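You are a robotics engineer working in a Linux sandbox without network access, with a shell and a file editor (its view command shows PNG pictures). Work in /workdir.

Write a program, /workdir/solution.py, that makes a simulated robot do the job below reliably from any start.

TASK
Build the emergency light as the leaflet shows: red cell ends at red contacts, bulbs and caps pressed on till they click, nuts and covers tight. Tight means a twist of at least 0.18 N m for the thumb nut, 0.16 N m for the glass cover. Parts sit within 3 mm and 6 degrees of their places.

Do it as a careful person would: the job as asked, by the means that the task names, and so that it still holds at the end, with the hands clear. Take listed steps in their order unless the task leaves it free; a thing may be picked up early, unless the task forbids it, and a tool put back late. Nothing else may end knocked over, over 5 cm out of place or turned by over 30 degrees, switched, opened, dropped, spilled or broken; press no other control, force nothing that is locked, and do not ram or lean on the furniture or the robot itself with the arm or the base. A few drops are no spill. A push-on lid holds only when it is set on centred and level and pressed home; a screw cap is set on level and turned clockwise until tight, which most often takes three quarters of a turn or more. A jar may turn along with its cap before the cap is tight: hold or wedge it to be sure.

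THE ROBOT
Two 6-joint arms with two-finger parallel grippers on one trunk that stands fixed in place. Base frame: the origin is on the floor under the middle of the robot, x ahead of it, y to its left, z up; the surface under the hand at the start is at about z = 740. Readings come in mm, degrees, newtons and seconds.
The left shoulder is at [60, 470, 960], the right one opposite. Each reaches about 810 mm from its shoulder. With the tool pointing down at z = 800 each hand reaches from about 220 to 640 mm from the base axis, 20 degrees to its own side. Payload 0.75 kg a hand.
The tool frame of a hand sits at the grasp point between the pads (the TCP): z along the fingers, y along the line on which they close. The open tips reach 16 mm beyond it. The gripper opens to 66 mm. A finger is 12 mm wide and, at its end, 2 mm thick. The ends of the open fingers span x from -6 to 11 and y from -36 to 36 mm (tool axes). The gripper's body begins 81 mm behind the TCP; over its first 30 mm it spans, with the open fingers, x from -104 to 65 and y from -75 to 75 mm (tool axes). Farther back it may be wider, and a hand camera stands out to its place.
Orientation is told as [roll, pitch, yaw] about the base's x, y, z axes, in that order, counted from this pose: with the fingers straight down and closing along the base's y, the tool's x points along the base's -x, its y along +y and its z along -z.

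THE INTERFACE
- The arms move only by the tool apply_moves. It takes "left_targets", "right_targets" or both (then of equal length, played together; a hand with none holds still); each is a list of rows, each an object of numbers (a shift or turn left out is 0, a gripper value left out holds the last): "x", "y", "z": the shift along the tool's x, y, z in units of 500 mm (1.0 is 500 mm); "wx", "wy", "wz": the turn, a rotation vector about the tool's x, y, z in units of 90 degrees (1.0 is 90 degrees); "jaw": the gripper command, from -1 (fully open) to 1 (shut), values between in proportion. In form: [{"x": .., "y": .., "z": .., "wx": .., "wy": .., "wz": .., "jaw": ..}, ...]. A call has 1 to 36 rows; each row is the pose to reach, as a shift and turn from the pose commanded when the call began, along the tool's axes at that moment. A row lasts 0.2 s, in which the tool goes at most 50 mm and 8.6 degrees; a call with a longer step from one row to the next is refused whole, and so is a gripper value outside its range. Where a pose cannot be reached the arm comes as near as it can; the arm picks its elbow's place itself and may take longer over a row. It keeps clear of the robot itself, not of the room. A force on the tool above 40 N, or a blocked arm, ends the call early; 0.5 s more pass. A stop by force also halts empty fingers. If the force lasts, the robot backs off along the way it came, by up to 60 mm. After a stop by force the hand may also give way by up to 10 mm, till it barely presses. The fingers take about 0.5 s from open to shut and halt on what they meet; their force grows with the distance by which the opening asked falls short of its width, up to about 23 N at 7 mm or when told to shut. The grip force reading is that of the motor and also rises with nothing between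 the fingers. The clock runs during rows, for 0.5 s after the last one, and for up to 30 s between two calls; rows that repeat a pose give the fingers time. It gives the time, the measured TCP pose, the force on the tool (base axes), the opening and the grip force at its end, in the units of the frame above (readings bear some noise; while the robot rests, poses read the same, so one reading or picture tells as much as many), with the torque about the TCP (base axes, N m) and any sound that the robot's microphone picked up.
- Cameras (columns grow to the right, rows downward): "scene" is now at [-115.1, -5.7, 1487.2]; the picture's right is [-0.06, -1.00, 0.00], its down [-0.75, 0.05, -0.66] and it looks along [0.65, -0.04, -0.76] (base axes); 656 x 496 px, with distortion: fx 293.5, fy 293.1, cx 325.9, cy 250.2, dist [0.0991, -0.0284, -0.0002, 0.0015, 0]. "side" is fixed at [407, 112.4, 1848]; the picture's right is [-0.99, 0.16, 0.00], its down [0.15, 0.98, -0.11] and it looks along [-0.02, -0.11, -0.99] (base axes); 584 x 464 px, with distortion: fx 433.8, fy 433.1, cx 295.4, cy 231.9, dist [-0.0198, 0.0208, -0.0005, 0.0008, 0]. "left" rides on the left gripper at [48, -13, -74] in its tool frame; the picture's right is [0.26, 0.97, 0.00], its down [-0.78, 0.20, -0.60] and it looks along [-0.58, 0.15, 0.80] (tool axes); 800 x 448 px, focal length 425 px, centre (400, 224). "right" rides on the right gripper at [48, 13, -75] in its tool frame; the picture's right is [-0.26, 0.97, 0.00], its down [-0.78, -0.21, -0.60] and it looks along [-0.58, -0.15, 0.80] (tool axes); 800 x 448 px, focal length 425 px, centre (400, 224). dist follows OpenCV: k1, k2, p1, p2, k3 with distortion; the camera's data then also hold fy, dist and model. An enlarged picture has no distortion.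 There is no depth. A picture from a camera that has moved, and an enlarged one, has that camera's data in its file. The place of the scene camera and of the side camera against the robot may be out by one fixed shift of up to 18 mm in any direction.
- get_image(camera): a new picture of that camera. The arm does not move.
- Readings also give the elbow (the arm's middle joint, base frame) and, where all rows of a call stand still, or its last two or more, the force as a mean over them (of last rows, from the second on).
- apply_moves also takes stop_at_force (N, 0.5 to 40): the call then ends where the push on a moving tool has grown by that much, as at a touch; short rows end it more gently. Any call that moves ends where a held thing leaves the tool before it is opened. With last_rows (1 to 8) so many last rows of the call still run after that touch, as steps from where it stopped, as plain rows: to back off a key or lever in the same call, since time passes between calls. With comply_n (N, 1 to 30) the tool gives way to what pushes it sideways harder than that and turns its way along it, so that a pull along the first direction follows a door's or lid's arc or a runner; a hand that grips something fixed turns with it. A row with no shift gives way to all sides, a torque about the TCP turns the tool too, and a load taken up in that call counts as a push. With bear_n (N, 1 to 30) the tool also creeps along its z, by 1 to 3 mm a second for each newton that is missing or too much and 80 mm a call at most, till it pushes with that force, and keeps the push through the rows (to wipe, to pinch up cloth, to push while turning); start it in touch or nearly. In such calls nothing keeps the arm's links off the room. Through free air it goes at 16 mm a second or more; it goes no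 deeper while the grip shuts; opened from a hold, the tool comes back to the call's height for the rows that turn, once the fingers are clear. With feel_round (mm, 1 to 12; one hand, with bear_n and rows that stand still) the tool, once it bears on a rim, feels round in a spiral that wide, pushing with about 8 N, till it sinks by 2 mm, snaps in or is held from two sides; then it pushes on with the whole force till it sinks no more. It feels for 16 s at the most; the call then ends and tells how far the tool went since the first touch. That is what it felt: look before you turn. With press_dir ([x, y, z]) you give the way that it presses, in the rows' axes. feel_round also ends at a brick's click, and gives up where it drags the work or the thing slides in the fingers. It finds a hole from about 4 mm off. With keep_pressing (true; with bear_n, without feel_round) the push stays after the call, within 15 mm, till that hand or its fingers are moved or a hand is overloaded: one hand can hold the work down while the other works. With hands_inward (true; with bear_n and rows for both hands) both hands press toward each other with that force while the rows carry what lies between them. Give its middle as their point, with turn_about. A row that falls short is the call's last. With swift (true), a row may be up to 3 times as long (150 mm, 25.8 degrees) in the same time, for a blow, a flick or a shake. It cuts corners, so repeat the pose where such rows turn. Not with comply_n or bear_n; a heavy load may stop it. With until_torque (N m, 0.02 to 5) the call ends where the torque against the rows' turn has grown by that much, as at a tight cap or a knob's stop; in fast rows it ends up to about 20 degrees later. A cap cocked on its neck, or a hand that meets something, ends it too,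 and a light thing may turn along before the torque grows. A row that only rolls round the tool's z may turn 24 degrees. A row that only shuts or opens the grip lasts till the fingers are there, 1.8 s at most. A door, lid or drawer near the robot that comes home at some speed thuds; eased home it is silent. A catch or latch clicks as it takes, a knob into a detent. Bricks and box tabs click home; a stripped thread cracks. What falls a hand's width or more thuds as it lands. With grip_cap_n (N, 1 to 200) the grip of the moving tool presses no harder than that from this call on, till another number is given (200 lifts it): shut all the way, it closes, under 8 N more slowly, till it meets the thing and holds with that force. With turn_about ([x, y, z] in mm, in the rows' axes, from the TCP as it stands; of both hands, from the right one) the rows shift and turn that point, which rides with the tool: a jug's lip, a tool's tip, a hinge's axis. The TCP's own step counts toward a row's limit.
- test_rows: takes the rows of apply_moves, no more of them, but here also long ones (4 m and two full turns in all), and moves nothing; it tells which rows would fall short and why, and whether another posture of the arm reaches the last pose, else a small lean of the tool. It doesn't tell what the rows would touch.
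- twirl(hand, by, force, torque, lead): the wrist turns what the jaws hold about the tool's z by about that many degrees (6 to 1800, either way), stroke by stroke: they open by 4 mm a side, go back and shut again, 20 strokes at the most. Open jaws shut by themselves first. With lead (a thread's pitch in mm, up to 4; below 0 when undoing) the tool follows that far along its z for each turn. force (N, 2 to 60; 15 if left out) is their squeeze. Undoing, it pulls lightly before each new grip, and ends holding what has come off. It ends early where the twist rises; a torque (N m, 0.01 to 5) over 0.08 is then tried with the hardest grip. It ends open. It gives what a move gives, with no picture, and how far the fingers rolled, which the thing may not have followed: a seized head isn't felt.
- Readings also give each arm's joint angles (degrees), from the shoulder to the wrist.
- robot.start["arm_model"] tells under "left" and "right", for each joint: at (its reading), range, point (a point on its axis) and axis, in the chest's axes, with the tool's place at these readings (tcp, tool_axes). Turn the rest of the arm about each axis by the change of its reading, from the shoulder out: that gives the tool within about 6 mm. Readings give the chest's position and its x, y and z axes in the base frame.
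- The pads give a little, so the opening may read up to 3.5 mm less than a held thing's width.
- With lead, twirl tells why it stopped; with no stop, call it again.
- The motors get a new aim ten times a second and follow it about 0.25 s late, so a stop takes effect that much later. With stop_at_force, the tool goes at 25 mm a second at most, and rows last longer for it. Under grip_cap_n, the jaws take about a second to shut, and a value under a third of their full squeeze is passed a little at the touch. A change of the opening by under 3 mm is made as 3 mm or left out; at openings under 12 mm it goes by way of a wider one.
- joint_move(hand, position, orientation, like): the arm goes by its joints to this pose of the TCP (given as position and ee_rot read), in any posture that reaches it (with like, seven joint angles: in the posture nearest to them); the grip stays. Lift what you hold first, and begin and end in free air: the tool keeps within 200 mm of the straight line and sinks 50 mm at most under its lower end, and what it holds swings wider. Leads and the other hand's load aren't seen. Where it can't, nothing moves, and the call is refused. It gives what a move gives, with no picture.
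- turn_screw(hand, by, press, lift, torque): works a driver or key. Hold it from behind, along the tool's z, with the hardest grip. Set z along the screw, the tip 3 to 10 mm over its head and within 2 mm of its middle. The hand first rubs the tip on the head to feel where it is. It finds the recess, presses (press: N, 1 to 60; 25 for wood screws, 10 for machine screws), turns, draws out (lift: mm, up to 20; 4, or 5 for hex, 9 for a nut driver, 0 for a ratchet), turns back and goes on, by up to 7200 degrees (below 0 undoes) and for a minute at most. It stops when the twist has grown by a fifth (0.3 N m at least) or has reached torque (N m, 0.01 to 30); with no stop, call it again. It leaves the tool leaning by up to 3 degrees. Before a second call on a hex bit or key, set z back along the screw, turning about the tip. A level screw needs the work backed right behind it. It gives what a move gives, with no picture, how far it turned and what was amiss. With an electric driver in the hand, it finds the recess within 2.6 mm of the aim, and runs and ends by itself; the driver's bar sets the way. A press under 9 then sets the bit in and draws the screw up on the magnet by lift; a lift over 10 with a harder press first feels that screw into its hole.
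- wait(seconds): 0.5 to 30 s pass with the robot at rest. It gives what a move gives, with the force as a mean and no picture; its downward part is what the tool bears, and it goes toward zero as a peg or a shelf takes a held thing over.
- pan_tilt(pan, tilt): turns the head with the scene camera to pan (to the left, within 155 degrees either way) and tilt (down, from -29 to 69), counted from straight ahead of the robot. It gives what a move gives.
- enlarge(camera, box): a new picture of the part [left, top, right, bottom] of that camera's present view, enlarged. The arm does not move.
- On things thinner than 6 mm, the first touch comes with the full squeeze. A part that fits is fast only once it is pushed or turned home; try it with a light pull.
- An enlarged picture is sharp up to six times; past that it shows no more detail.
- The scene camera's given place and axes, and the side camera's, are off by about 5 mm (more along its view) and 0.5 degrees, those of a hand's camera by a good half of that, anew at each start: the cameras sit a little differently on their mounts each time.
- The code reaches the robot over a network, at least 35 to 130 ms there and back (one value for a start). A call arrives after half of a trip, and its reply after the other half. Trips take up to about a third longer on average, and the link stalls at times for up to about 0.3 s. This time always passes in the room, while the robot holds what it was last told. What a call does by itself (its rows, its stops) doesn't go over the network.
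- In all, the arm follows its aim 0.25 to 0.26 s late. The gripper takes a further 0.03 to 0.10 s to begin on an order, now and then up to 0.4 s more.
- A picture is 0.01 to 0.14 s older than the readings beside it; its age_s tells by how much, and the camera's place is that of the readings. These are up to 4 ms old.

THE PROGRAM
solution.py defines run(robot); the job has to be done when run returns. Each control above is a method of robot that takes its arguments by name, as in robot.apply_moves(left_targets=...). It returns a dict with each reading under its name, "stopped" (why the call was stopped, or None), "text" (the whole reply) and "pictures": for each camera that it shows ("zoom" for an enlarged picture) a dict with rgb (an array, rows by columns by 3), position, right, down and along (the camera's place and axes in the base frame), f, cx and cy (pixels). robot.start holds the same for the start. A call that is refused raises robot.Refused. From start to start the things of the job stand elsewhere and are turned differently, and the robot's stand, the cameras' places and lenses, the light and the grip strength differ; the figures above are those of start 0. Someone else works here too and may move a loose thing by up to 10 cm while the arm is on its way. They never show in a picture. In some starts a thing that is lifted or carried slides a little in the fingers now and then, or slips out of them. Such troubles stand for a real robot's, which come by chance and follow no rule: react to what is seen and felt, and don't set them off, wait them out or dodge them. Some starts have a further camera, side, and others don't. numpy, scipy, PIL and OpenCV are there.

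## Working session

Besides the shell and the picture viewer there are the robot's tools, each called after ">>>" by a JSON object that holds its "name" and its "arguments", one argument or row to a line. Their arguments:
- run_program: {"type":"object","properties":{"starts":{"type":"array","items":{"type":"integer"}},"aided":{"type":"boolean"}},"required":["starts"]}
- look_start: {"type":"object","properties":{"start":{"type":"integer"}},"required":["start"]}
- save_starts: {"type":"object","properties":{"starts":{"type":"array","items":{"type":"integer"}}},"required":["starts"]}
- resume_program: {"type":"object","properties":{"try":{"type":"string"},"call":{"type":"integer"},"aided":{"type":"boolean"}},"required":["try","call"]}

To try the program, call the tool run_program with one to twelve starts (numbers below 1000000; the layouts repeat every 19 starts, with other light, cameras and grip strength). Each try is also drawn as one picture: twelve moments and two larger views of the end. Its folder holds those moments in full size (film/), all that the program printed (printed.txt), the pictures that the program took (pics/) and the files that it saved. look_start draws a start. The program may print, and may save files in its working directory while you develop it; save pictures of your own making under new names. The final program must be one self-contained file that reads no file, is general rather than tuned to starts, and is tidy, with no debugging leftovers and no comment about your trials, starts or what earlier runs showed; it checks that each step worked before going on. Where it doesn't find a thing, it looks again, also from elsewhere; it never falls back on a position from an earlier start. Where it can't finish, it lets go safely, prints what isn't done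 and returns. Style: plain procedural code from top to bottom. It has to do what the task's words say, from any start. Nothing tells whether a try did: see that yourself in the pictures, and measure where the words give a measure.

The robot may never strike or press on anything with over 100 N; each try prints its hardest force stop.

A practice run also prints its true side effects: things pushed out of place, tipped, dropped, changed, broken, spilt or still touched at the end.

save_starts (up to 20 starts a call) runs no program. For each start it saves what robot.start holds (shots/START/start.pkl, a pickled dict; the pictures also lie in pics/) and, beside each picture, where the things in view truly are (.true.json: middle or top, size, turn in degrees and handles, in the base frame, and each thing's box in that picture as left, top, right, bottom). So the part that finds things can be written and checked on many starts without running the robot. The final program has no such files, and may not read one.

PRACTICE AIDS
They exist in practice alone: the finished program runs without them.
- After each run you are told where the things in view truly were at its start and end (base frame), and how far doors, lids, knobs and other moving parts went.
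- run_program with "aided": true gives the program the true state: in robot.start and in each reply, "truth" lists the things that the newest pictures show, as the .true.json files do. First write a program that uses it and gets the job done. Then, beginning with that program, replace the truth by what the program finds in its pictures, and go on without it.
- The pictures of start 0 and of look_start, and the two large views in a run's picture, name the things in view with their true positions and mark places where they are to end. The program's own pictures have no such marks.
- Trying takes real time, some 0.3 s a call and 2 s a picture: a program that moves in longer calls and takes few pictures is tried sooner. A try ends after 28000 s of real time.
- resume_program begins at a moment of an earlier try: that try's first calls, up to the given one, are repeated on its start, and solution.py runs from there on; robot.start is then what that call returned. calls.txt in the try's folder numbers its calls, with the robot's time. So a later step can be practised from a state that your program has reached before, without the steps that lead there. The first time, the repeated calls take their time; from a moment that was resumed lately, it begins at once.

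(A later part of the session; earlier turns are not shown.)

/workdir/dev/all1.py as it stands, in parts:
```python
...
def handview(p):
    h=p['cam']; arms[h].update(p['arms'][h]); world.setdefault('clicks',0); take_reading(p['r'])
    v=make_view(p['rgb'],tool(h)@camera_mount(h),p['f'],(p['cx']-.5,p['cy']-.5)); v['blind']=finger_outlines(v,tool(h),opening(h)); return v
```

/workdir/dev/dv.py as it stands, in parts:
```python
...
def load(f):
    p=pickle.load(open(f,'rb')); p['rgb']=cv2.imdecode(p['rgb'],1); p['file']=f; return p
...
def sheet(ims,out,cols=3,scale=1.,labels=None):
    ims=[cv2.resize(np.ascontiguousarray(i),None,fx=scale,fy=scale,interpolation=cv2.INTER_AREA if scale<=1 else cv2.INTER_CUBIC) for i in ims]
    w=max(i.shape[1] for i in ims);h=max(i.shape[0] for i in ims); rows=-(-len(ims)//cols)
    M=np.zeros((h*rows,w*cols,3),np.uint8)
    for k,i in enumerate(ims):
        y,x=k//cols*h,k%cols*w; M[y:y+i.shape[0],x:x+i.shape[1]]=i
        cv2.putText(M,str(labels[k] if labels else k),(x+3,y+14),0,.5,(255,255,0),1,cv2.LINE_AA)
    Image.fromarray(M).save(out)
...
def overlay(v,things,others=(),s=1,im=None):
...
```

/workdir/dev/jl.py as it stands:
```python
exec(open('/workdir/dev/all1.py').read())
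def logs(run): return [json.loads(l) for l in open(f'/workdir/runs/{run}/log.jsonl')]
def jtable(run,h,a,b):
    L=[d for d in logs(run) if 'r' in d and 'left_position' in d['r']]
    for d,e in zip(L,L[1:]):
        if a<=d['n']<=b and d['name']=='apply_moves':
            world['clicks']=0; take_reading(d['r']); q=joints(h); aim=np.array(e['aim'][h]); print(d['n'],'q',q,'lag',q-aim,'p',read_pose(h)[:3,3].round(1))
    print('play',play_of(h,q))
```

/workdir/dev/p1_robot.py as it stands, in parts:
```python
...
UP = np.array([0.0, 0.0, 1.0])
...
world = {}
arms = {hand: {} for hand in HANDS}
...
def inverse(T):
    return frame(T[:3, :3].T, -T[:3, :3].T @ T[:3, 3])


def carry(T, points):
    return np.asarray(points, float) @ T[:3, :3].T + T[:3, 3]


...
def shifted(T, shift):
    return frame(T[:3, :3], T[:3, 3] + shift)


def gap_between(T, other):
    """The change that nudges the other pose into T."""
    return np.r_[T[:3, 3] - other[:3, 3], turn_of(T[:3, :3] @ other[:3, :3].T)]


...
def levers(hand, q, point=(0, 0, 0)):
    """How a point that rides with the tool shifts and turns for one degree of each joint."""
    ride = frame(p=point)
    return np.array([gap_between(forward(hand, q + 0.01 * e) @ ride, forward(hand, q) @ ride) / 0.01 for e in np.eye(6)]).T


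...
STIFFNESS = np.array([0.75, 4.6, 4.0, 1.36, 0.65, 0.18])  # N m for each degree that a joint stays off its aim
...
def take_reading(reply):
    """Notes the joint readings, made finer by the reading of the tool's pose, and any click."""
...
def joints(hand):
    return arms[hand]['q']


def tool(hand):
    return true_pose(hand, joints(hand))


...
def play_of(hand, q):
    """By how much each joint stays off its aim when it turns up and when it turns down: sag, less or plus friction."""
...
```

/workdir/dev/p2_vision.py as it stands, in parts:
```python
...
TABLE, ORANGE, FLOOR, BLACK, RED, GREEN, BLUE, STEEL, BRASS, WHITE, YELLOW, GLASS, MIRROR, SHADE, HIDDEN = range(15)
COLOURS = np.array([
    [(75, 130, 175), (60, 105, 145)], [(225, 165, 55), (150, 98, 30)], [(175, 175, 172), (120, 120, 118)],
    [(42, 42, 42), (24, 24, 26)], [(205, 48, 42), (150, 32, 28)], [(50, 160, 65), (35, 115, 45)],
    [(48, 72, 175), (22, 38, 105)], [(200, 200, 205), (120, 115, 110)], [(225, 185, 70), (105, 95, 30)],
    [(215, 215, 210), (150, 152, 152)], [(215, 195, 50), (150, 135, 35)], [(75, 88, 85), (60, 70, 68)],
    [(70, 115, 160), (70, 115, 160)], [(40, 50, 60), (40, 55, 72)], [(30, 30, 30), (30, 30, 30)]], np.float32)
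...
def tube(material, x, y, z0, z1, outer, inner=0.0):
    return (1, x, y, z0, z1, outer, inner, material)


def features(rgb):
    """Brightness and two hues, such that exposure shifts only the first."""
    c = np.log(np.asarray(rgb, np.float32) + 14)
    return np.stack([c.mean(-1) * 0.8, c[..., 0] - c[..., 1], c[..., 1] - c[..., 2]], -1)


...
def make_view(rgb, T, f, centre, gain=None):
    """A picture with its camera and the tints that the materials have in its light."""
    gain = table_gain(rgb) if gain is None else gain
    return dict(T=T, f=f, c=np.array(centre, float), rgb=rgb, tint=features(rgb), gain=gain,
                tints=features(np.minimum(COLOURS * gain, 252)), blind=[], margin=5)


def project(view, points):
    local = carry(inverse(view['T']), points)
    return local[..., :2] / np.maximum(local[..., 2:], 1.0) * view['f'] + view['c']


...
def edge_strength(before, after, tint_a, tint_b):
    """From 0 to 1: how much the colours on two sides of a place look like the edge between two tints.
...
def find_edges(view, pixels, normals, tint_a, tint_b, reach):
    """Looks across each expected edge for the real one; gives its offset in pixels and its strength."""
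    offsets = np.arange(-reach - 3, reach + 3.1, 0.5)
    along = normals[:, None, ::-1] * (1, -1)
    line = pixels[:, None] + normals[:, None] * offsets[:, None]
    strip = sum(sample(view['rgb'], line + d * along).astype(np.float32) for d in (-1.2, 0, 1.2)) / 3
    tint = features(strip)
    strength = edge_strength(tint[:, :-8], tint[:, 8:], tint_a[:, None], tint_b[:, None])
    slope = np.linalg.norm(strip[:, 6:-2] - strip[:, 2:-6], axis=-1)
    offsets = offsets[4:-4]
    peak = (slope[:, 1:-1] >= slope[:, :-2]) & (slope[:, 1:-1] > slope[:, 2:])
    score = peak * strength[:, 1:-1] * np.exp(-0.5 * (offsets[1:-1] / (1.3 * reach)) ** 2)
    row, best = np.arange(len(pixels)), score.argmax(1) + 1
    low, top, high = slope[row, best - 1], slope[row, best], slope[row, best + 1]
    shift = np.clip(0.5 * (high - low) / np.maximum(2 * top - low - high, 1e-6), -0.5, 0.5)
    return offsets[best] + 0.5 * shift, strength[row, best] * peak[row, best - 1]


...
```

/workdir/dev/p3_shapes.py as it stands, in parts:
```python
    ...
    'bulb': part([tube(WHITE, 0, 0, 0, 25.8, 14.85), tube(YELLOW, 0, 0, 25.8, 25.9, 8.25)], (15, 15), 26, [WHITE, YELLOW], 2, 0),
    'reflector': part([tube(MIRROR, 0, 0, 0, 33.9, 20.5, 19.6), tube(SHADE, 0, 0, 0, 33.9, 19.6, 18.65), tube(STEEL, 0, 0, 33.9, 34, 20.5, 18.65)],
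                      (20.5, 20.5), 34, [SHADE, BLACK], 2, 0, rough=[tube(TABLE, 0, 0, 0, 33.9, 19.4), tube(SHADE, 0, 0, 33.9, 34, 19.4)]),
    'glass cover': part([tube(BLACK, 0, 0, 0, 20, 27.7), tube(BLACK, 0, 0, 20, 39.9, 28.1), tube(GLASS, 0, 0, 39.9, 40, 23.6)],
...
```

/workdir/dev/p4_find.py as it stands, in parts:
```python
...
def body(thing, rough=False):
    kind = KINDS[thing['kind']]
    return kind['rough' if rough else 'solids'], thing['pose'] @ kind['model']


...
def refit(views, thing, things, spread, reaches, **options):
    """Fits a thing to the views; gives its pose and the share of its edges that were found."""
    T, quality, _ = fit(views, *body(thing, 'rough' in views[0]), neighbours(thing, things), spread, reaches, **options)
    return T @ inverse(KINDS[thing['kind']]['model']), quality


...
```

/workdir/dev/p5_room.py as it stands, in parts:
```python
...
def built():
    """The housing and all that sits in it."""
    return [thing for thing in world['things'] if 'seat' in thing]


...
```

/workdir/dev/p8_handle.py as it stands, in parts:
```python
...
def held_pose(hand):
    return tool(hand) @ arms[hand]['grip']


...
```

View /workdir/v.png

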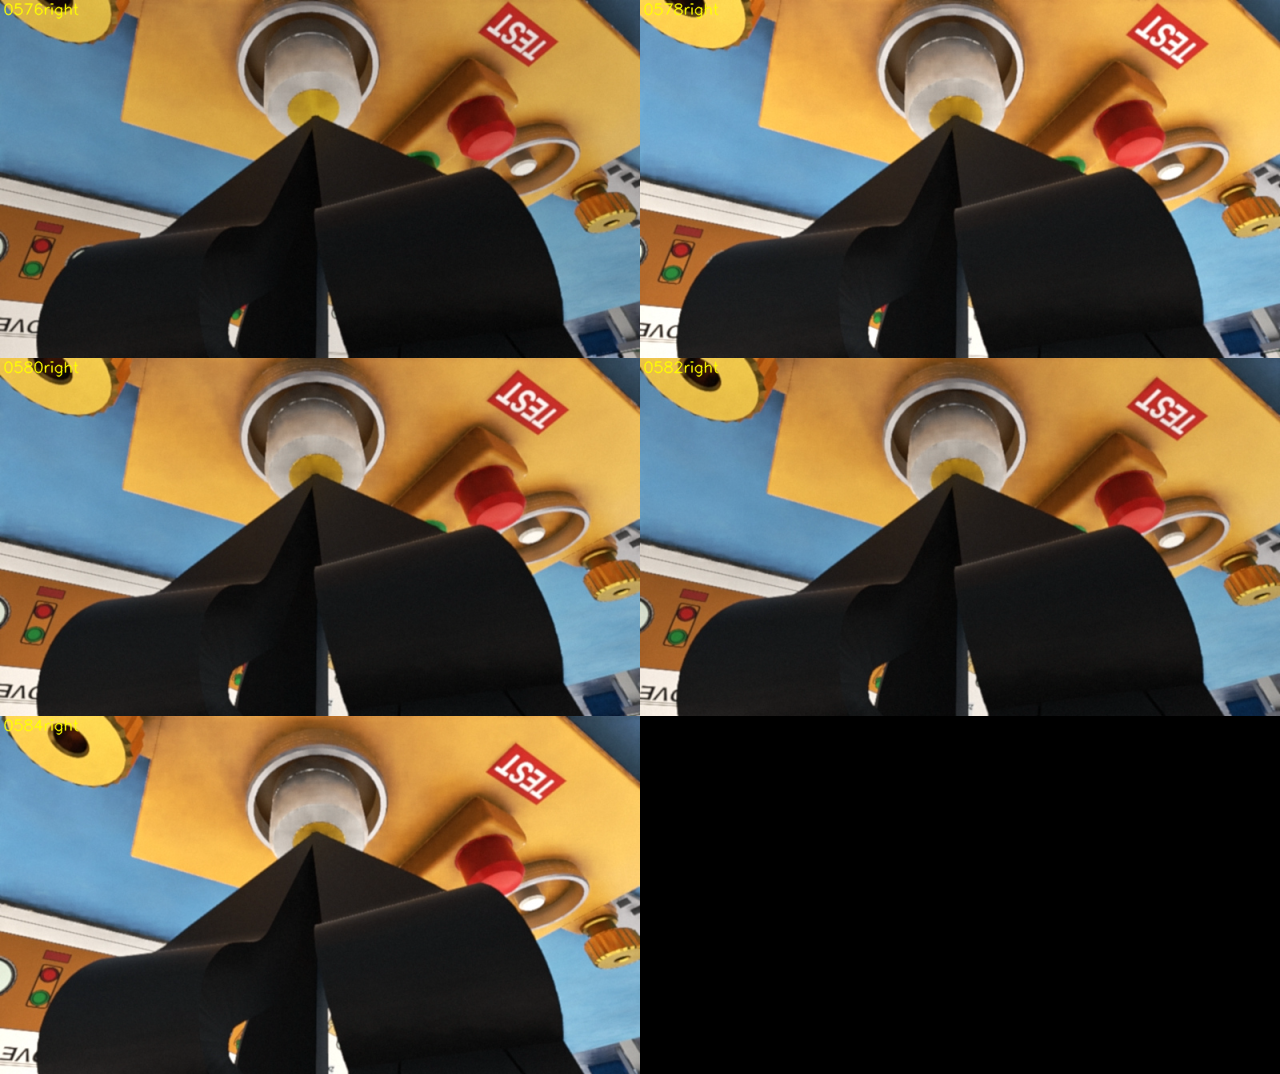

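```bash
cd /workdir && python - <<'E'
exec(open('/workdir/dev/jl.py').read())
L=[d for d in logs('028_start1') if 'r' in d]
world['clicks']=0
for d,e in zip(L,L[1:]):
    if d['name']=='apply_moves':
        take_reading(d['r']); h='right'; q=joints(h); aim=np.array(e['aim'][h]); J=levers(h,q,(7,0,16))
        tau=(aim-q+np.mean(play_of(h,q),0))*STIFFNESS; F=np.linalg.lstsq(np.degrees(J[:3]).T/1000,tau,rcond=None)[0]
        print(d['n'],'q',q,'aim-q',aim-q,'tau',tau,'F',np.array(d['r']['right_wrist_force']),d['r']['right_torque'])
print(np.degrees(J[:3])/1000)
E
```

```text
574 q [46.38 50.43 52.74  1.9  59.3   1.1 ] aim-q [-0.09 -0.35 -0.09 -0.08 -0.08 -0.03] tau [-0.07  4.44  1.63 -0.11 -0.08 -0.01] F [1.6 2.5 4.3] [-0.29, 0.16, 0.0]
575 q [46.39 50.9  53.47  1.91 58.07  1.09] aim-q [-0.11 -0.33 -0.09 -0.1  -0.08  0.14] tau [-0.08  4.54  1.59 -0.14 -0.08  0.03] F [1.2 0.8 4.1] [-0.27, 0.17, 0.04]
577 q [46.38 51.32 53.52  1.62 57.48  1.45] aim-q [-0.12 -0.07 -0.51  0.09 -0.01 -0.13] tau [-0.09  5.75 -0.08  0.13 -0.03 -0.02] F [1.  1.5 4.5] [-0.16, 0.31, -0.03]
579 q [46.41 51.42 53.48  1.47 57.97  1.51] aim-q [-0.03  0.19  0.59  0.14  0.59 -0.07] tau [-0.03  6.94  4.29  0.2   0.36 -0.01] F [4.5 4.8 9.9] [0.3, -0.17, -0.02]
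581 q [46.42 51.44 53.28  1.37 58.75  1.6 ] aim-q [-0.    1.47  1.52  0.11  1.01 -0.09] tau [-0.   12.84  8.04  0.15  0.63 -0.02] F [ 4.1  3.8 15.9] [0.23, -0.29, 0.02]
583 q [46.45 51.44 53.23  1.32 59.5   1.59] aim-q [-0.03  2.69  2.13  0.05  1.69  0.01] tau [-0.03 18.42 10.46  0.07  1.08  0.  ] F [11.4 11.5 24.8] [0.12, -0.15, 0.01]
585 q [46.47 51.23 53.1   1.17 60.1   1.6 ] aim-q [-0.02 -1.11 -0.36  0.15 -0.56 -0.01] tau [-0.02  0.94  0.5   0.2  -0.39 -0.  ] F [-8.9 -9.6 -1.9] [0.25, -0.2, 0.04]
586 q [46.47 49.65 52.01  1.17 62.59  1.63] aim-q [-0.02 -2.23 -0.98  0.1   0.24 -0.07] tau [-0.02 -4.22 -1.96  0.14  0.13 -0.01] F [ 2.   2.6 -7.9] [0.16, -0.29, 0.0]
587 q [46.46 51.3  50.02  1.56 61.59  1.41] aim-q [-0.15 -0.35 -0.89  0.1  -0.16 -0.15] tau [-0.11  4.5  -1.6   0.14 -0.13 -0.03] F [-12.7 -13.6   1. ] [-0.31, 0.17, 0.01]
588 q [46.47 51.59 52.2   1.79 58.49  1.21] aim-q [-0.15 -0.33 -0.2   0.1  -0.08 -0.15] tau [-0.11  4.57  1.18  0.14 -0.08 -0.03] F [2.1 2.  4. ] [-0.3, 0.14, 0.02]
590 q [46.43 53.02 50.24  1.81 59.15  1.1 ] aim-q [-0.2  -0.92  0.35  0.09 -0.38 -0.07] tau [-0.15  1.89  3.35  0.13 -0.27 -0.01] F [-15.3 -15.    2. ] [0.15, -0.26, 0.0]
592 q [46.36 53.39 49.46  1.99 60.14  0.94] aim-q [ 0.07 -0.08  1.32 -0.19  0.02  0.16] tau [ 0.05  5.75  7.23 -0.26 -0.01  0.03] F [ 2.2  0.7 10.3] [0.06, 0.09, -0.02]
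594 q [46.3  54.11 48.2   2.2  61.37  0.93] aim-q [ 0.06  0.77  2.57 -0.23  0.44  0.  ] tau [ 0.04  9.7  12.25 -0.32  0.26  0.  ] F [ 9.6 10.4 18.8] [-0.27, 0.18, 0.01]
596 q [46.2  54.39 47.59  2.5  62.29  0.88] aim-q [ 0.1   2.43  2.68 -0.34  1.34  0.04] tau [ 0.08 17.32 12.67 -0.47  0.84  0.01] F [10.2 11.1 26.5] [-0.31, 0.02, 0.02]
598 q [46.13 54.94 45.91  2.73 63.39  0.71] aim-q [ 0.07 -1.89  1.19 -0.23 -1.06  0.16] tau [ 0.05 -2.53  6.72 -0.31 -0.72  0.03] F [-5.4 -6.   1.3] [-0.32, 0.2, 0.0]
[[-0.46 -0.1  -0.18 -0.14 -0.15 -0.  ]
 [ 0.43 -0.1  -0.19  0.14 -0.15  0.  ]
 [ 0.   -0.63 -0.35  0.01 -0.05  0.  ]]
```

```bash
cd /workdir && cat > dev/t29.py <<'E'
exec(open('/workdir/dev/all1.py').read())
ims=[]
for run,n in [('027_start0',285),('027_start0',288),('027_start2',278),('027_start5',270)]:
    p=load(f'/workdir/runs/{run}/p{n:04d}.pkl'); v=handview(p); h=p['cam']; th=arms[h]['held']; th['pose']=held_pose(h)
    P,q=refit([v],th,[],(2,2,1,1.5,1.5,1.5),(14,9,5,3),spacing=3.)
    P2,q2=refit([v],th,[],(5,5,5,5,5,5),(30,20,14,9,5,3),spacing=3.)
    G=lambda P: gap_between(inverse(tool(h))@P,arms[h]['grip'])
    print(run,n,v['gain'],q,G(P),q2,G(P2))
    ims.append(overlay(v,[body(dict(th,pose=P2))]))
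sheet(ims,'/workdir/v.png',2)
E
python dev/t29.py
```

```text
027_start0 285 [1.18 1.1  1.05] 0.7153209109730849 [-0.34 -0.4   0.17 -0.36  0.34 -0.03] 0.7142857142857143 [-0.34 -0.4   0.17 -0.36  0.35 -0.03]
027_start0 288 [1.11 1.05 1.  ] 0.04860392967942089 [-0.25  0.17 -0.4  -0.96  0.04  0.34] 0.7327014218009479 [ 2.27 -0.01  5.69  0.27 -0.1  -0.12]
027_start2 278 [1. 1. 1.] 0.3235294117647059 [-0.75  0.14 -0.95 -0.11  0.49 -0.01] 0.8125 [ 2.57 -0.23  0.2   0.76 10.11  0.51]
027_start5 270 [1. 1. 1.] 0.2959889349930844 [-1.58 -0.89 -0.23  1.91  0.43 -0.25] 0.7572413793103449 [ 2.42 -0.61  0.76  2.47 11.02  0.03]
```

View /workdir/v.png

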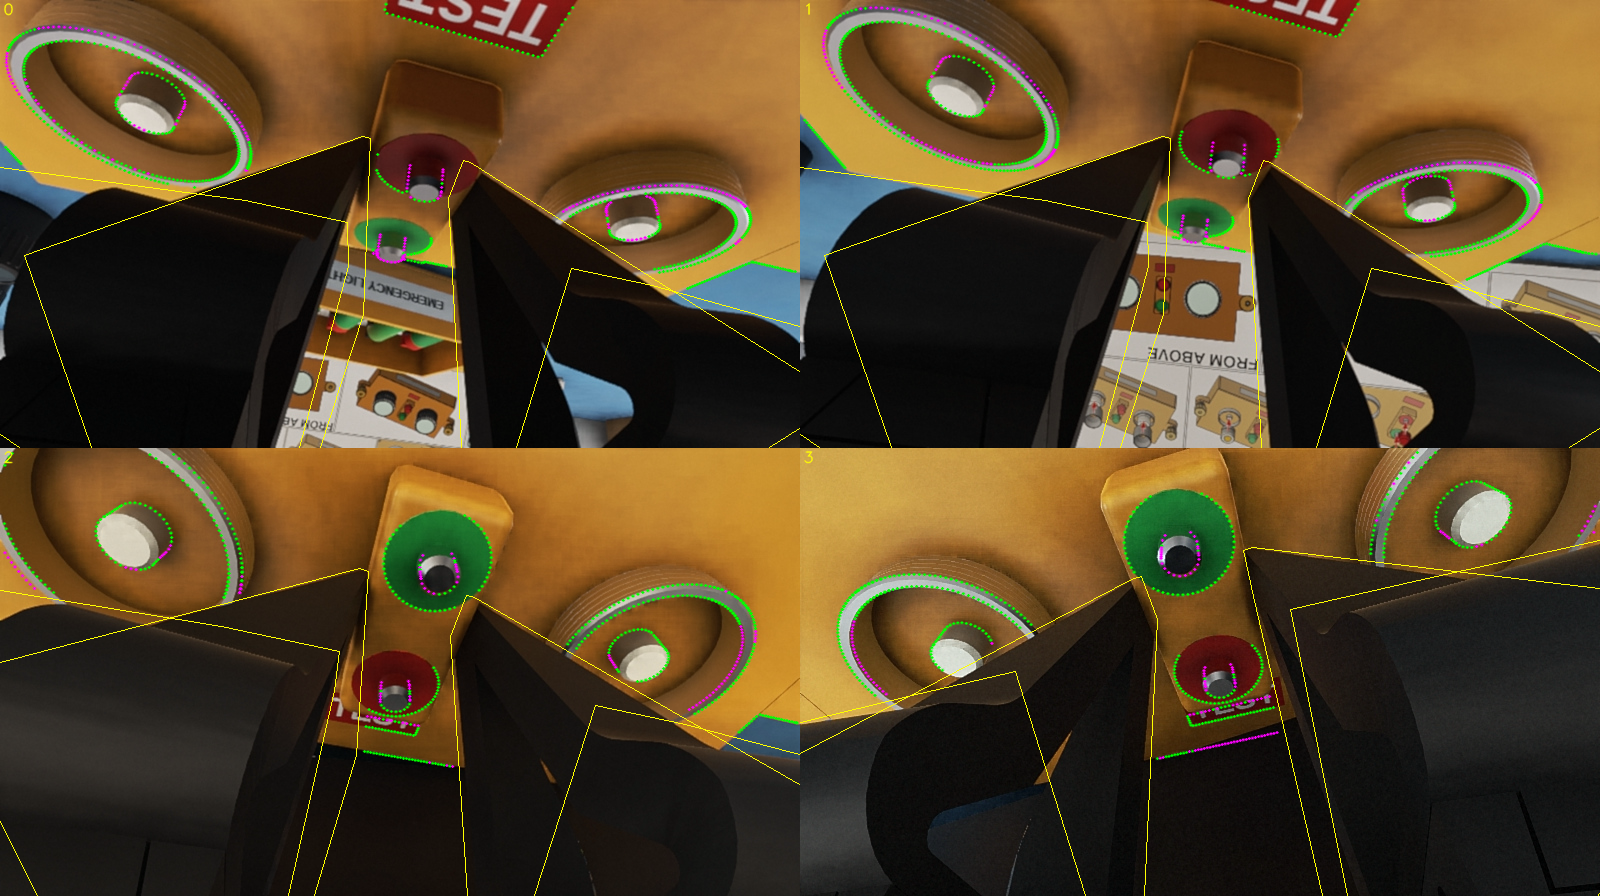

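```bash
cd /workdir && cat > dev/t30.py <<'E'
exec(open('/workdir/dev/all1.py').read())
def state(run,p):
    n,w,a=pickle.load(open(f"/workdir/runs/{run}/state_{p['tag'].split()[0]}.pkl",'rb')); world.update(w); return w
def inhand(run,n):
    p=load(f'/workdir/runs/{run}/p{n:04d}.pkl'); state(run,p); v=handview(p); h=p['cam']; th=arms[h]['held']; th['pose']=held_pose(h)
    oth=built()
    P,q=refit([v],th,oth,(2,2,1,1.5,1.5,1.5),(14,9,5,3),spacing=3.)
    g=gap_between(inverse(tool(h))@P,arms[h]['grip']); print(run,n,v['gain'],q,g)
    im=overlay(v,[body(dict(th,pose=P))],[body(o) for o in oth],s=2); c=(project(v,carry(P,(0,0,10)))*2).astype(int)
    im=cv2.copyMakeBorder(im,200,200,200,200,0); return im[c[1]:c[1]+400,c[0]:c[0]+400],'%s %d %.2f'%(run[-2:],n,q)
if __name__=='__main__':
    o=[inhand(a.split(':')[0],int(a.split(':')[1])) for a in sys.argv[1:]]
    sheet([i for i,_ in o],'/workdir/v.png',4,labels=[l for _,l in o])
E
python dev/t30.py 027_start5:300 027_start5:302 027_start5:305 027_start5:313 027_start1:407 027_start1:409 027_start1:412 027_start1:274 027_start2:479 027_start2:482 027_start5:592 027_start2:626 2>&1 | tail -20; grep 'in hand' runs/027_start5/notes.txt | sed -n '24,30p'
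```

```text
027_start5 300 [1.27 1.21 1.18] 0.7304347826086957 [-0.34 -0.38 -0.45  0.02  0.38 -0.  ]
027_start5 302 [1.31 1.25 1.21] 0.34210526315789475 [ 1.08  0.01  0.07  0.11  0.14 -0.  ]
027_start5 305 [1.18 1.13 1.1 ] 0.2894736842105263 [ 1.01  0.09  0.05  0.02  0.02 -0.  ]
027_start5 313 [1.25 1.19 1.16] 0.2222222222222222 [ 0.08  0.33  0.    0.12 -0.07 -0.  ]
027_start1 407 [1.1  1.02 0.99] 0.4824561403508772 [ 1.55  0.21  0.16 -0.06 -0.16  0.  ]
027_start1 409 [1.21 1.13 1.09] 0.25892857142857145 [ 0.46  0.04 -0.05 -0.05  0.03 -0.  ]
027_start1 412 [1.22 1.14 1.09] 0.22321428571428573 [ 0.56  0.03  0.03 -0.07  0.08 -0.  ]
027_start1 274 [1.3  1.23 1.17] 0.3090909090909091 [-0.32 -0.05  0.09  0.14 -0.02 -0.  ]
027_start2 479 [1.02 0.98 0.98] 0.47619047619047616 [-0.68  0.05 -0.3   0.01  0.08  0.  ]
027_start2 482 [1.11 1.06 1.05] 0.42105263157894735 [-0.13 -0.03 -0.06 -0.    0.02 -0.  ]
027_start5 592 [1.1  1.07 1.04] 0.32727272727272727 [ 0.07  0.05 -0.12 -0.11 -0.18  0.  ]
027_start2 626 [1.13 1.09 1.08] 0.3490304709141274 [ 0.11 -0.01 -0.12  0.04  0.   -0.01]
213 t382 in hand 0.83 [-0.0 0.0 -0.0 -0.1 -0.1 0.0] 20.80
216 t384 in hand 0.82 [0.0 0.0 -0.1 -0.0 0.0 0.0] 20.80
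235 t428 in hand 0.94 [-0.2 0.0 -0.1 0.1 -0.0 -0.2] 17.00
239 t434 in hand 0.91 [-0.1 0.0 -0.0 -0.0 0.0 0.0] 17.00
241 t435 in hand 0.94 [-0.0 0.0 -0.0 -0.0 -0.0 -0.0] 17.00
244 t438 in hand 0.94 [0.0 0.0 0.0 -0.0 0.0 0.0] 17.00
248 t442 in hand 0.94 [-0.0 0.0 -0.0 -0.0 0.0 0.0] 17.00
```

View /workdir/v.png

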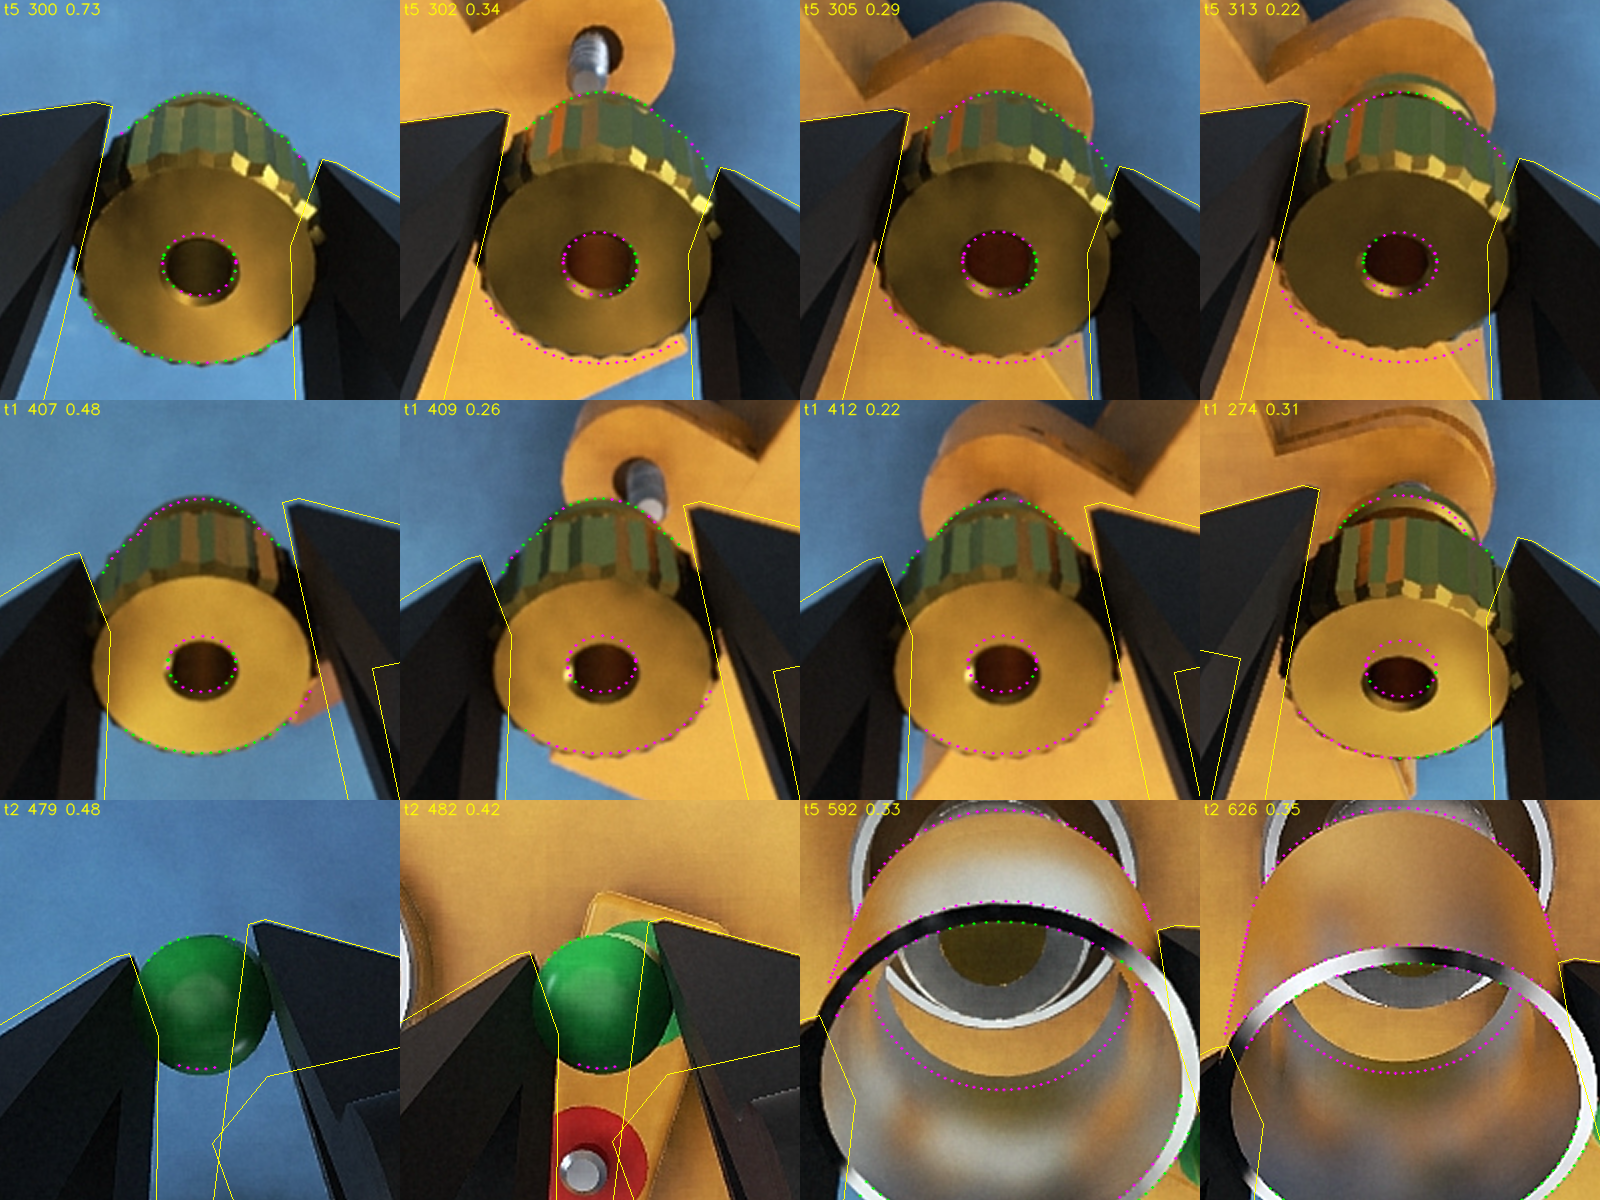

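```bash
cd /workdir && python - <<'E'
exec(open('/workdir/dev/jl.py').read())
L=[d for d in logs('027_start0') if 'r' in d and 'left_position' in d['r']]
world['clicks']=0
for d,e in zip(L,L[1:]+L[-1:]):
    if d['name']=='apply_moves' and (d['n']>=281 or 250<d['n']<262):
        take_reading(d['r']); h='left'; q=joints(h); aim=np.array(e['aim'][h]); J=levers(h,q)
        Jm=np.r_[np.degrees(J[:3])/1000,J[3:]]; W=np.r_[d['r'][h+'_wrist_force'],d['r'][h+'_torque']]
        tau=Jm.T@W; lo,hi=play_of(h,q)
        print(d['n'],'q',q[1:3],'lag',(q-aim)[1:3],'edges',lo[1:3],hi[1:3],'lag from reading',(-tau/STIFFNESS)[1:3], (q-aim+tau/STIFFNESS)[1:3],'Fr',W[:2]@[np.cos(np.radians(q[0])),-np.sin(np.radians(q[0]))],W[2])
E
```

```text
251 q [63.53 35.95] lag [0.41 0.  ] edges [0.35 0.  ] [2.46 1.01] lag from reading [0.46 0.25] [-0.06 -0.25] Fr -0.4925627348561685 3.7
253 q [67.71 34.02] lag [0.35 0.97] edges [0.35 0.  ] [2.47 1.  ] lag from reading [-0.27 -0.89] [0.62 1.86] Fr -19.895347632236785 3.8
255 q [68.19 34.52] lag [0.41 0.01] edges [0.35 0.  ] [2.46 1.  ] lag from reading [0.61 0.68] [-0.2  -0.67] Fr 9.709783887529865 2.1
256 q [67.94 34.7 ] lag [2.36 0.11] edges [0.35 0.  ] [2.46 1.  ] lag from reading [-0.16  1.11] [ 2.52 -1.  ] Fr 36.02502759951484 -10.4
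257 q [67.99 34.86] lag [-0.54  1.47] edges [0.35 0.  ] [2.47 1.  ] lag from reading [ 0.61 -0.37] [-1.15  1.83] Fr -20.21368163512296 10.3
258 q [67.26 34.99] lag [2.32 0.94] edges [0.35 0.  ] [2.47 1.  ] lag from reading [0.03 1.22] [ 2.29 -0.28] Fr 34.728627920375246 -8.8
260 q [67.57 35.1 ] lag [0.35 0.95] edges [0.35 0.  ] [2.46 1.  ] lag from reading [-0.38 -0.94] [0.73 1.89] Fr -19.918009610864114 2.8
261 q [68.39 33.87] lag [0.41 0.92] edges [0.35 0.  ] [2.47 1.  ] lag from reading [-0.62 -1.29] [1.03 2.21] Fr -27.49672616645949 2.7
281 q [43.3  78.78] lag [0.29 0.79] edges [0.29 0.  ] [2.   0.79] lag from reading [-0.01 -0.9 ] [0.29 1.69] Fr -13.479265306586386 4.8
282 q [45.93 78.8 ] lag [0.3  0.61] edges [0.29 0.  ] [2.01 0.77] lag from reading [ 0.17 -0.61] [0.13 1.22] Fr -10.195533625100852 5.8
283 q [45.95 78.81] lag [0.32 0.62] edges [0.29 0.  ] [2.01 0.77] lag from reading [0.36 0.04] [-0.04  0.58] Fr -1.2919354190422434 4.9
284 q [41.98 78.75] lag [1.99 0.8 ] edges [0.28 0.  ] [1.99 0.8 ] lag from reading [-1.2  -0.35] [3.19 1.15] Fr 5.27585085062218 -12.9
286 q [46.01 59.51] lag [0.31 0.9 ] edges [0.31 0.  ] [2.19 0.93] lag from reading [-0.94 -1.8 ] [1.26 2.7 ] Fr -23.5775866654256 -4.0
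287 q [55.8 45.2] lag [0.34 0.99] edges [0.34 0.  ] [2.37 0.99] lag from reading [-0.87 -1.49] [1.21 2.48] Fr -20.687169240275608 -1.8
289 q [56.67 44.76] lag [0.34 0.99] edges [0.34 0.  ] [2.37 0.99] lag from reading [-1.01 -1.87] [1.34 2.86] Fr -27.522137838987128 -1.1
290 q [57.41 44.94] lag [0.36 0.  ] edges [0.34 0.  ] [2.38 0.99] lag from reading [0.3  0.32] [ 0.06 -0.32] Fr 3.9760257497757028 1.9
292 q [57.84 44.99] lag [0.41 0.  ] edges [0.34 0.  ] [2.38 0.98] lag from reading [-0.95 -1.66] [1.36 1.66] Fr -25.516485702751698 -1.8
293 q [57.84 44.95] lag [2.38 0.  ] edges [0.34 0.  ] [2.38 0.98] lag from reading [-1.12 -0.21] [3.5  0.21] Fr 11.14885312775911 -10.8
294 q [58.65 45.3 ] lag [-0.21 -0.68] edges [0.34 0.  ] [2.38 0.98] lag from reading [ 0.82 -0.2 ] [-1.02 -0.48] Fr -15.903883745288987 10.0
295 q [58.7  43.19] lag [2.39 0.79] edges [0.34 0.  ] [2.39 0.98] lag from reading [-0.93  0.51] [3.32 0.28] Fr 27.35738582042796 -12.1
297 q [58.66 43.9 ] lag [0. 0.] edges [0.34 0.  ] [2.38 0.98] lag from reading [-1.18 -1.94] [1.18 1.94] Fr -29.205335875203513 -2.6
298 q [58.69 40.69] lag [0. 0.] edges [0.34 0.  ] [2.38 0.98] lag from reading [-0.8 -1.4] [0.8 1.4] Fr -23.25448376145774 -1.8
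299 q [58.7  39.28] lag [ 0.   -1.41] edges [0.34 0.  ] [2.37 0.97] lag from reading [0.3  0.35] [-0.3  -1.76] Fr 4.970408850656656 1.8
```

```bash
cd /workdir && python - <<'E'
exec(open('/workdir/dev/jl.py').read())
world['clicks']=0
for run in ('027_start0','027_start5'):
  L=[d for d in logs(run) if 'r' in d and 'left_position' in d['r']]
  X=[];Y=[];Q=[]
  for d,e in zip(L,L[1:]):
    if d['name']=='apply_moves' and 'left_targets' in d['kw'] and not d['r']['stopped'] and d['n']<280:
        take_reading(d['r']); h='left'; q=joints(h); aim=np.array(e['aim'][h]); lo,hi=play_of(h,q)
        W=np.r_[d['r'][h+'_wrist_force'],d['r'][h+'_torque']]
        if q[2]<56:
            s=2*(q-aim-lo)/(hi-lo)-1; Fr=W[:2]@[np.cos(np.radians(q[0])),-np.sin(np.radians(q[0]))]
            X.append(s); Y.append((Fr,W[2])); Q.append(q)
  X=np.array(X);Y=np.array(Y);Q=np.array(Q); ok=(abs(X)<1.3).all(1)
  A=np.c_[X[:,[1,2,4]],np.ones(len(X))][ok]; c=np.linalg.lstsq(A,Y[ok],rcond=None)[0]; print(run,ok.sum(),'mean q2',Q[ok,2].mean(),'\n',c.T,(Y[ok]-A@c).std(0))
E
```

```text
027_start0 57 mean q2 45.023467620619805 
 [[ 11.15 -11.15  -2.46   3.36]
 [ -4.98  -0.83   0.26  -2.26]] [11.23  1.69]
027_start5 30 mean q2 47.23988143422735 
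 [[14.85 -8.19 -1.63  2.66]
 [-4.49 -0.63  0.94 -1.9 ]] [9.12 2.23]
```

```bash
cd /workdir && python - <<'E'
import re
s=open('dev/p2_vision.py').read()
s=s.replace("""tints=features(np.minimum(COLOURS * gain, 252)), blind=[], margin=5)""","""tints=features(np.minimum(COLOURS * gain, 252)), blind=[], margin=5, plain=0.0)""")
s=s.replace("""    strength = edge_strength(tint[:, :-8], tint[:, 8:], tint_a[:, None], tint_b[:, None])
""","""    strength = edge_strength(tint[:, :-8], tint[:, 8:], tint_a[:, None], tint_b[:, None])
    strength = np.maximum(strength, view['plain'] * np.tanh(((tint[:, 8:] - tint[:, :-8]) ** 2).sum(-1) / 0.1))
""")
open('dev/p2_vision.py','w').write(s)
s=open('dev/p3_shapes.py').read()
s=s.replace("""tube(STEEL, 0, 0, 33.9, 34, 20.5, 18.65)],
""","""tube(STEEL, 0, 0, 33.9, 34, 20.5, 18.65),
                       tube(SHADE, 0, 0, 0, 1, 18.65, 16.6)],
""")
open('dev/p3_shapes.py','w').write(s)
E
cat > dev/t31.py <<'E'
exec(open('/workdir/dev/t30.py').read().split("if __name__")[0])
def carries(run):
    for l in open(f'/workdir/runs/{run}/notes.txt'):
        if ' in hand ' in l: yield int(l.split()[0])
out=[]
for run in sys.argv[1:]:
  for n in carries(run):
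    p=load(f'/workdir/runs/{run}/p{n:04d}.pkl'); state(run,p); v=dict(handview(p),plain=.6); h=p['cam']; th=arms[h]['held']
    if th['kind'] not in ('thumb nut','green cap','red cap','bulb','reflector','glass cover'): continue
    P0=held_pose(h); oth=built(); res=[]
    for s in (0,2,4,6,8):
        th['pose']=shifted(P0,-s*UP)
        P,q=refit([v],th,oth,(1.5,1.5,1,1,1,1),(8,5,3),spacing=3.)
        res.append((q,gap_between(inverse(tool(h))@P,arms[h]['grip'])))
    b=int(np.argmax([r[0] for r in res]))
    print(run[-2:],n,th['kind'][:7],' '.join('%2.0f'%(r[0]*99) for r in res),'|',res[0][1][:3].round(1),res[b][1][:3].round(1) if b and res[b][0]>res[0][0]+.03 else '')
E
python dev/t31.py 027_start5 027_start1 2>&1 | tail -90
```

```text
t5 300 thumb n 84 47 36  1  1 | [-0.3 -0.3 -0.5] 
t5 302 thumb n 72 88 69 49  5 | [0.9 0.  0.6] [0.4 0.1 2. ]
t5 305 thumb n 62 83 76 48 15 | [1.  0.2 0.4] [0.4 0.2 2.1]
t5 308 thumb n 50 84 69 50  7 | [0.8 0.1 0.3] [0.2 0.2 2.1]
t5 313 thumb n 40 57 46 20 20 | [ 0.1  0.4 -0. ] [0.4 0.2 2. ]
t5 372 thumb n 66 45 36 34  3 | [ 0.3 -0.1 -0.1] 
t5 376 thumb n 72 40 34 33  2 | [ 0.3  0.1 -0.3] 
t5 393 thumb n 83 68 41  8  5 | [ 0.3  0.1 -0.1] 
t5 396 thumb n 74 59 43  7  7 | [-0.   0.2  0. ] 
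t5 399 thumb n 76 56 43 11  9 | [ 0.1  0.1 -0. ] 
t5 454 green c 87 84 31 12 15 | [ 0.4 -0.1  0.1] 
t5 458 green c 78 62 40 29 25 | [-0. -0.  0.] 
t5 460 green c  0  0  0 50  0 | [ 0.  0. -0.] [ 0.8 -0.   6. ]
t5 484 red cap 90 41 10 16 19 | [-0.8 -0.2 -0.5] 
t5 486 red cap 85 64 20 34 27 | [ 0.1 -0.  -0.3] 
t5 489 red cap 81 81 16 45 48 | [-0.  0. -0.] 
t5 510 bulb 65 75 41 33 24 | [ 0.2 -0.1 -0.1] [-0.1 -0.3  1.5]
t5 513 bulb 65 73 38 25 23 | [ 0.1  0.  -0. ] [-0.3 -0.1  1.6]
t5 515 bulb 66 75 48 30 25 | [-0. -0. -0.] [-0.4 -0.2  1.6]
t5 540 bulb 68 70 25 28 23 | [-0.4  0.2 -0.1] 
t5 544 bulb 55 77 69 28 36 | [1.6 0.1 0.1] [ 1.3 -0.1  2.3]
t5 546 bulb 68 78 26 35 31 | [-0.1 -0.   0.2] [-0.4 -0.3  2. ]
t5 549 bulb 51 64 30 38 33 | [ 0.8  0.  -0.3] [ 0.5 -0.1  1.3]
t5 589 reflect 74 74 52 14 14 | [-0.2  0.   0.4] 
t5 592 reflect 92 91 62 27 26 | [-0.1  0.1  0.1] 
t5 594 reflect 92 93 65 29 25 | [-0.2  0.   0.1] 
t5 608 reflect 74 75 46 24 21 | [ 0.1 -0.  -0.1] 
t5 611 reflect 88 88 88 42 38 | [-0.1  0.   0.8] 
t5 614 reflect 96 96 65 45 50 | [ 0.  -0.2 -0.1] 
t5 617 reflect 93 93 62 28 44 | [ 0.  -0.2 -0.1] 
t5 632 glass c 88 89 42 41 26 | [0.6 0.3 0.4] 
t5 635 glass c 87 86 45 39 33 | [ 0.  0. -0.] 
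t5 638 glass c 89 90 42 41 33 | [ 0.  0. -0.] 
t5 670 glass c 89 89 50 46 19 | [0.4 0.3 0.7] 
t5 674 glass c 94 94 45 33 24 | [ 0.1 -0.   0.5] 
t5 689 glass c 87 84 43 40 34 | [ 0.2 -0.2 -0.4] 
t5 692 glass c 95 90 42 36 31 | [ 0.  -0.1 -0. ] 
t5 694 glass c 88 86 42 46 36 | [-0. -0. -0.] 
t1 266 thumb n 84 46 40  1  2 | [-0.  -0.1 -0.2] 
t1 268 thumb n 84 71 16  5  2 | [ 0.1 -0.1 -0.1] 
t1 270 thumb n 80 70 15  3  6 | [ 0. -0. -0.] 
t1 274 thumb n 56 60 20 15 12 | [-0.3  0.   0.1] [-0.9  0.2  1.3]
t1 372 thumb n 78 64 45 38 10 | [ 0.3 -0.1  0.2] 
t1 374 thumb n 75 58 42 11 10 | [-0.1  0.  -0.1] 
t1 407 thumb n 42 63 30 35 36 | [0.4 0.2 0.3] [-0.1 -0.   2.1]
t1 409 thumb n 67 41 35 10 11 | [ 0.4  0.2 -0.3] 
t1 412 thumb n 62 37 34 15  5 | [ 0.1  0.3 -0.2] 
t1 417 thumb n 61 39 38  7  6 | [ 0.3  0.2 -0.2] 
t1 501 green c 51 66 71 67 35 | [0. 0. 0.] [-1.6 -0.4  3.6]
t1 504 green c 59 60 66 69 43 | [-0.1  0.  -0.1] [-2.7 -0.5  5.3]
t1 507 green c  0  0  0  0  0 | [ 0.  0. -0.] 
t1 527 red cap 69 80 57 67 78 | [-0.3 -0.1 -0.3] [-1.4 -0.7  1.4]
t1 530 red cap 72 47 45 73 73 | [ 0.   0.1 -0.1] 
t1 532 red cap  0  0 69 78 68 | [ 0. -0.  0.] [-2.3 -0.7  5.5]
t1 561 bulb 83 44 31 20 21 | [-0.3  0.  -0.4] 
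t1 564 bulb 81 69 33 20 24 | [ 0.1  0.  -0.1] 
t1 567 bulb 86 76 29 21 20 | [-0.   0.1  0. ] 
t1 605 bulb 76 46 18 25 20 | [ 0.2 -0.1 -0.4] 
t1 609 bulb 78 67 20 26 20 | [ 0.1  0.  -0.2] 
t1 626 bulb 74 75 41 18 25 | [-0.1  0.3  0.3] 
t1 629 bulb 70 67 23 18 24 | [ 0. -0.  0.] 
t1 631 bulb 76 72 38 20 26 | [-0.1  0.1  0.1] 
t1 657 reflect 95 59 21 14 16 | [ 0.4  0.3 -0.9] 
t1 660 reflect 89 88 24 13 18 | [ 0. -0.  0.] 
t1 663 reflect 97 64 28 18 19 | [-0.2 -0.   0.2] 
t1 679 reflect 66 67 29 23 22 | [-0.1  0.3 -1.3] 
t1 683 reflect 78 78 59 57 35 | [-0.3  0.3 -0.4] 
t1 685 reflect 78 77 51 52 27 | [-0.  0. -0.] 
t1 699 glass c 85 84 46 32 22 | [ 0.1  0.2 -0.2] 
t1 703 glass c 54 87 83 37 40 | [1.2 0.3 1. ] [1.1 0.1 2.2]
t1 736 glass c 89 88 41 45 23 | [ 0.2 -0.   0.2] 
t1 739 glass c 93 89 48 36 28 | [ 0.1  0.  -0. ] 
t1 741 glass c 91 91 40 46 22 | [-0.1 -0.   0.1] 
t1 802 glass c 87 87 44 35 30 | [ 0.7  0.3 -0.8] 
t1 805 glass c 89 90 44 45 30 | [ 0.1  0.1 -0. ] 
t1 807 glass c 92 91 39 47 28 | [-0.1  0.  -0. ] 
```

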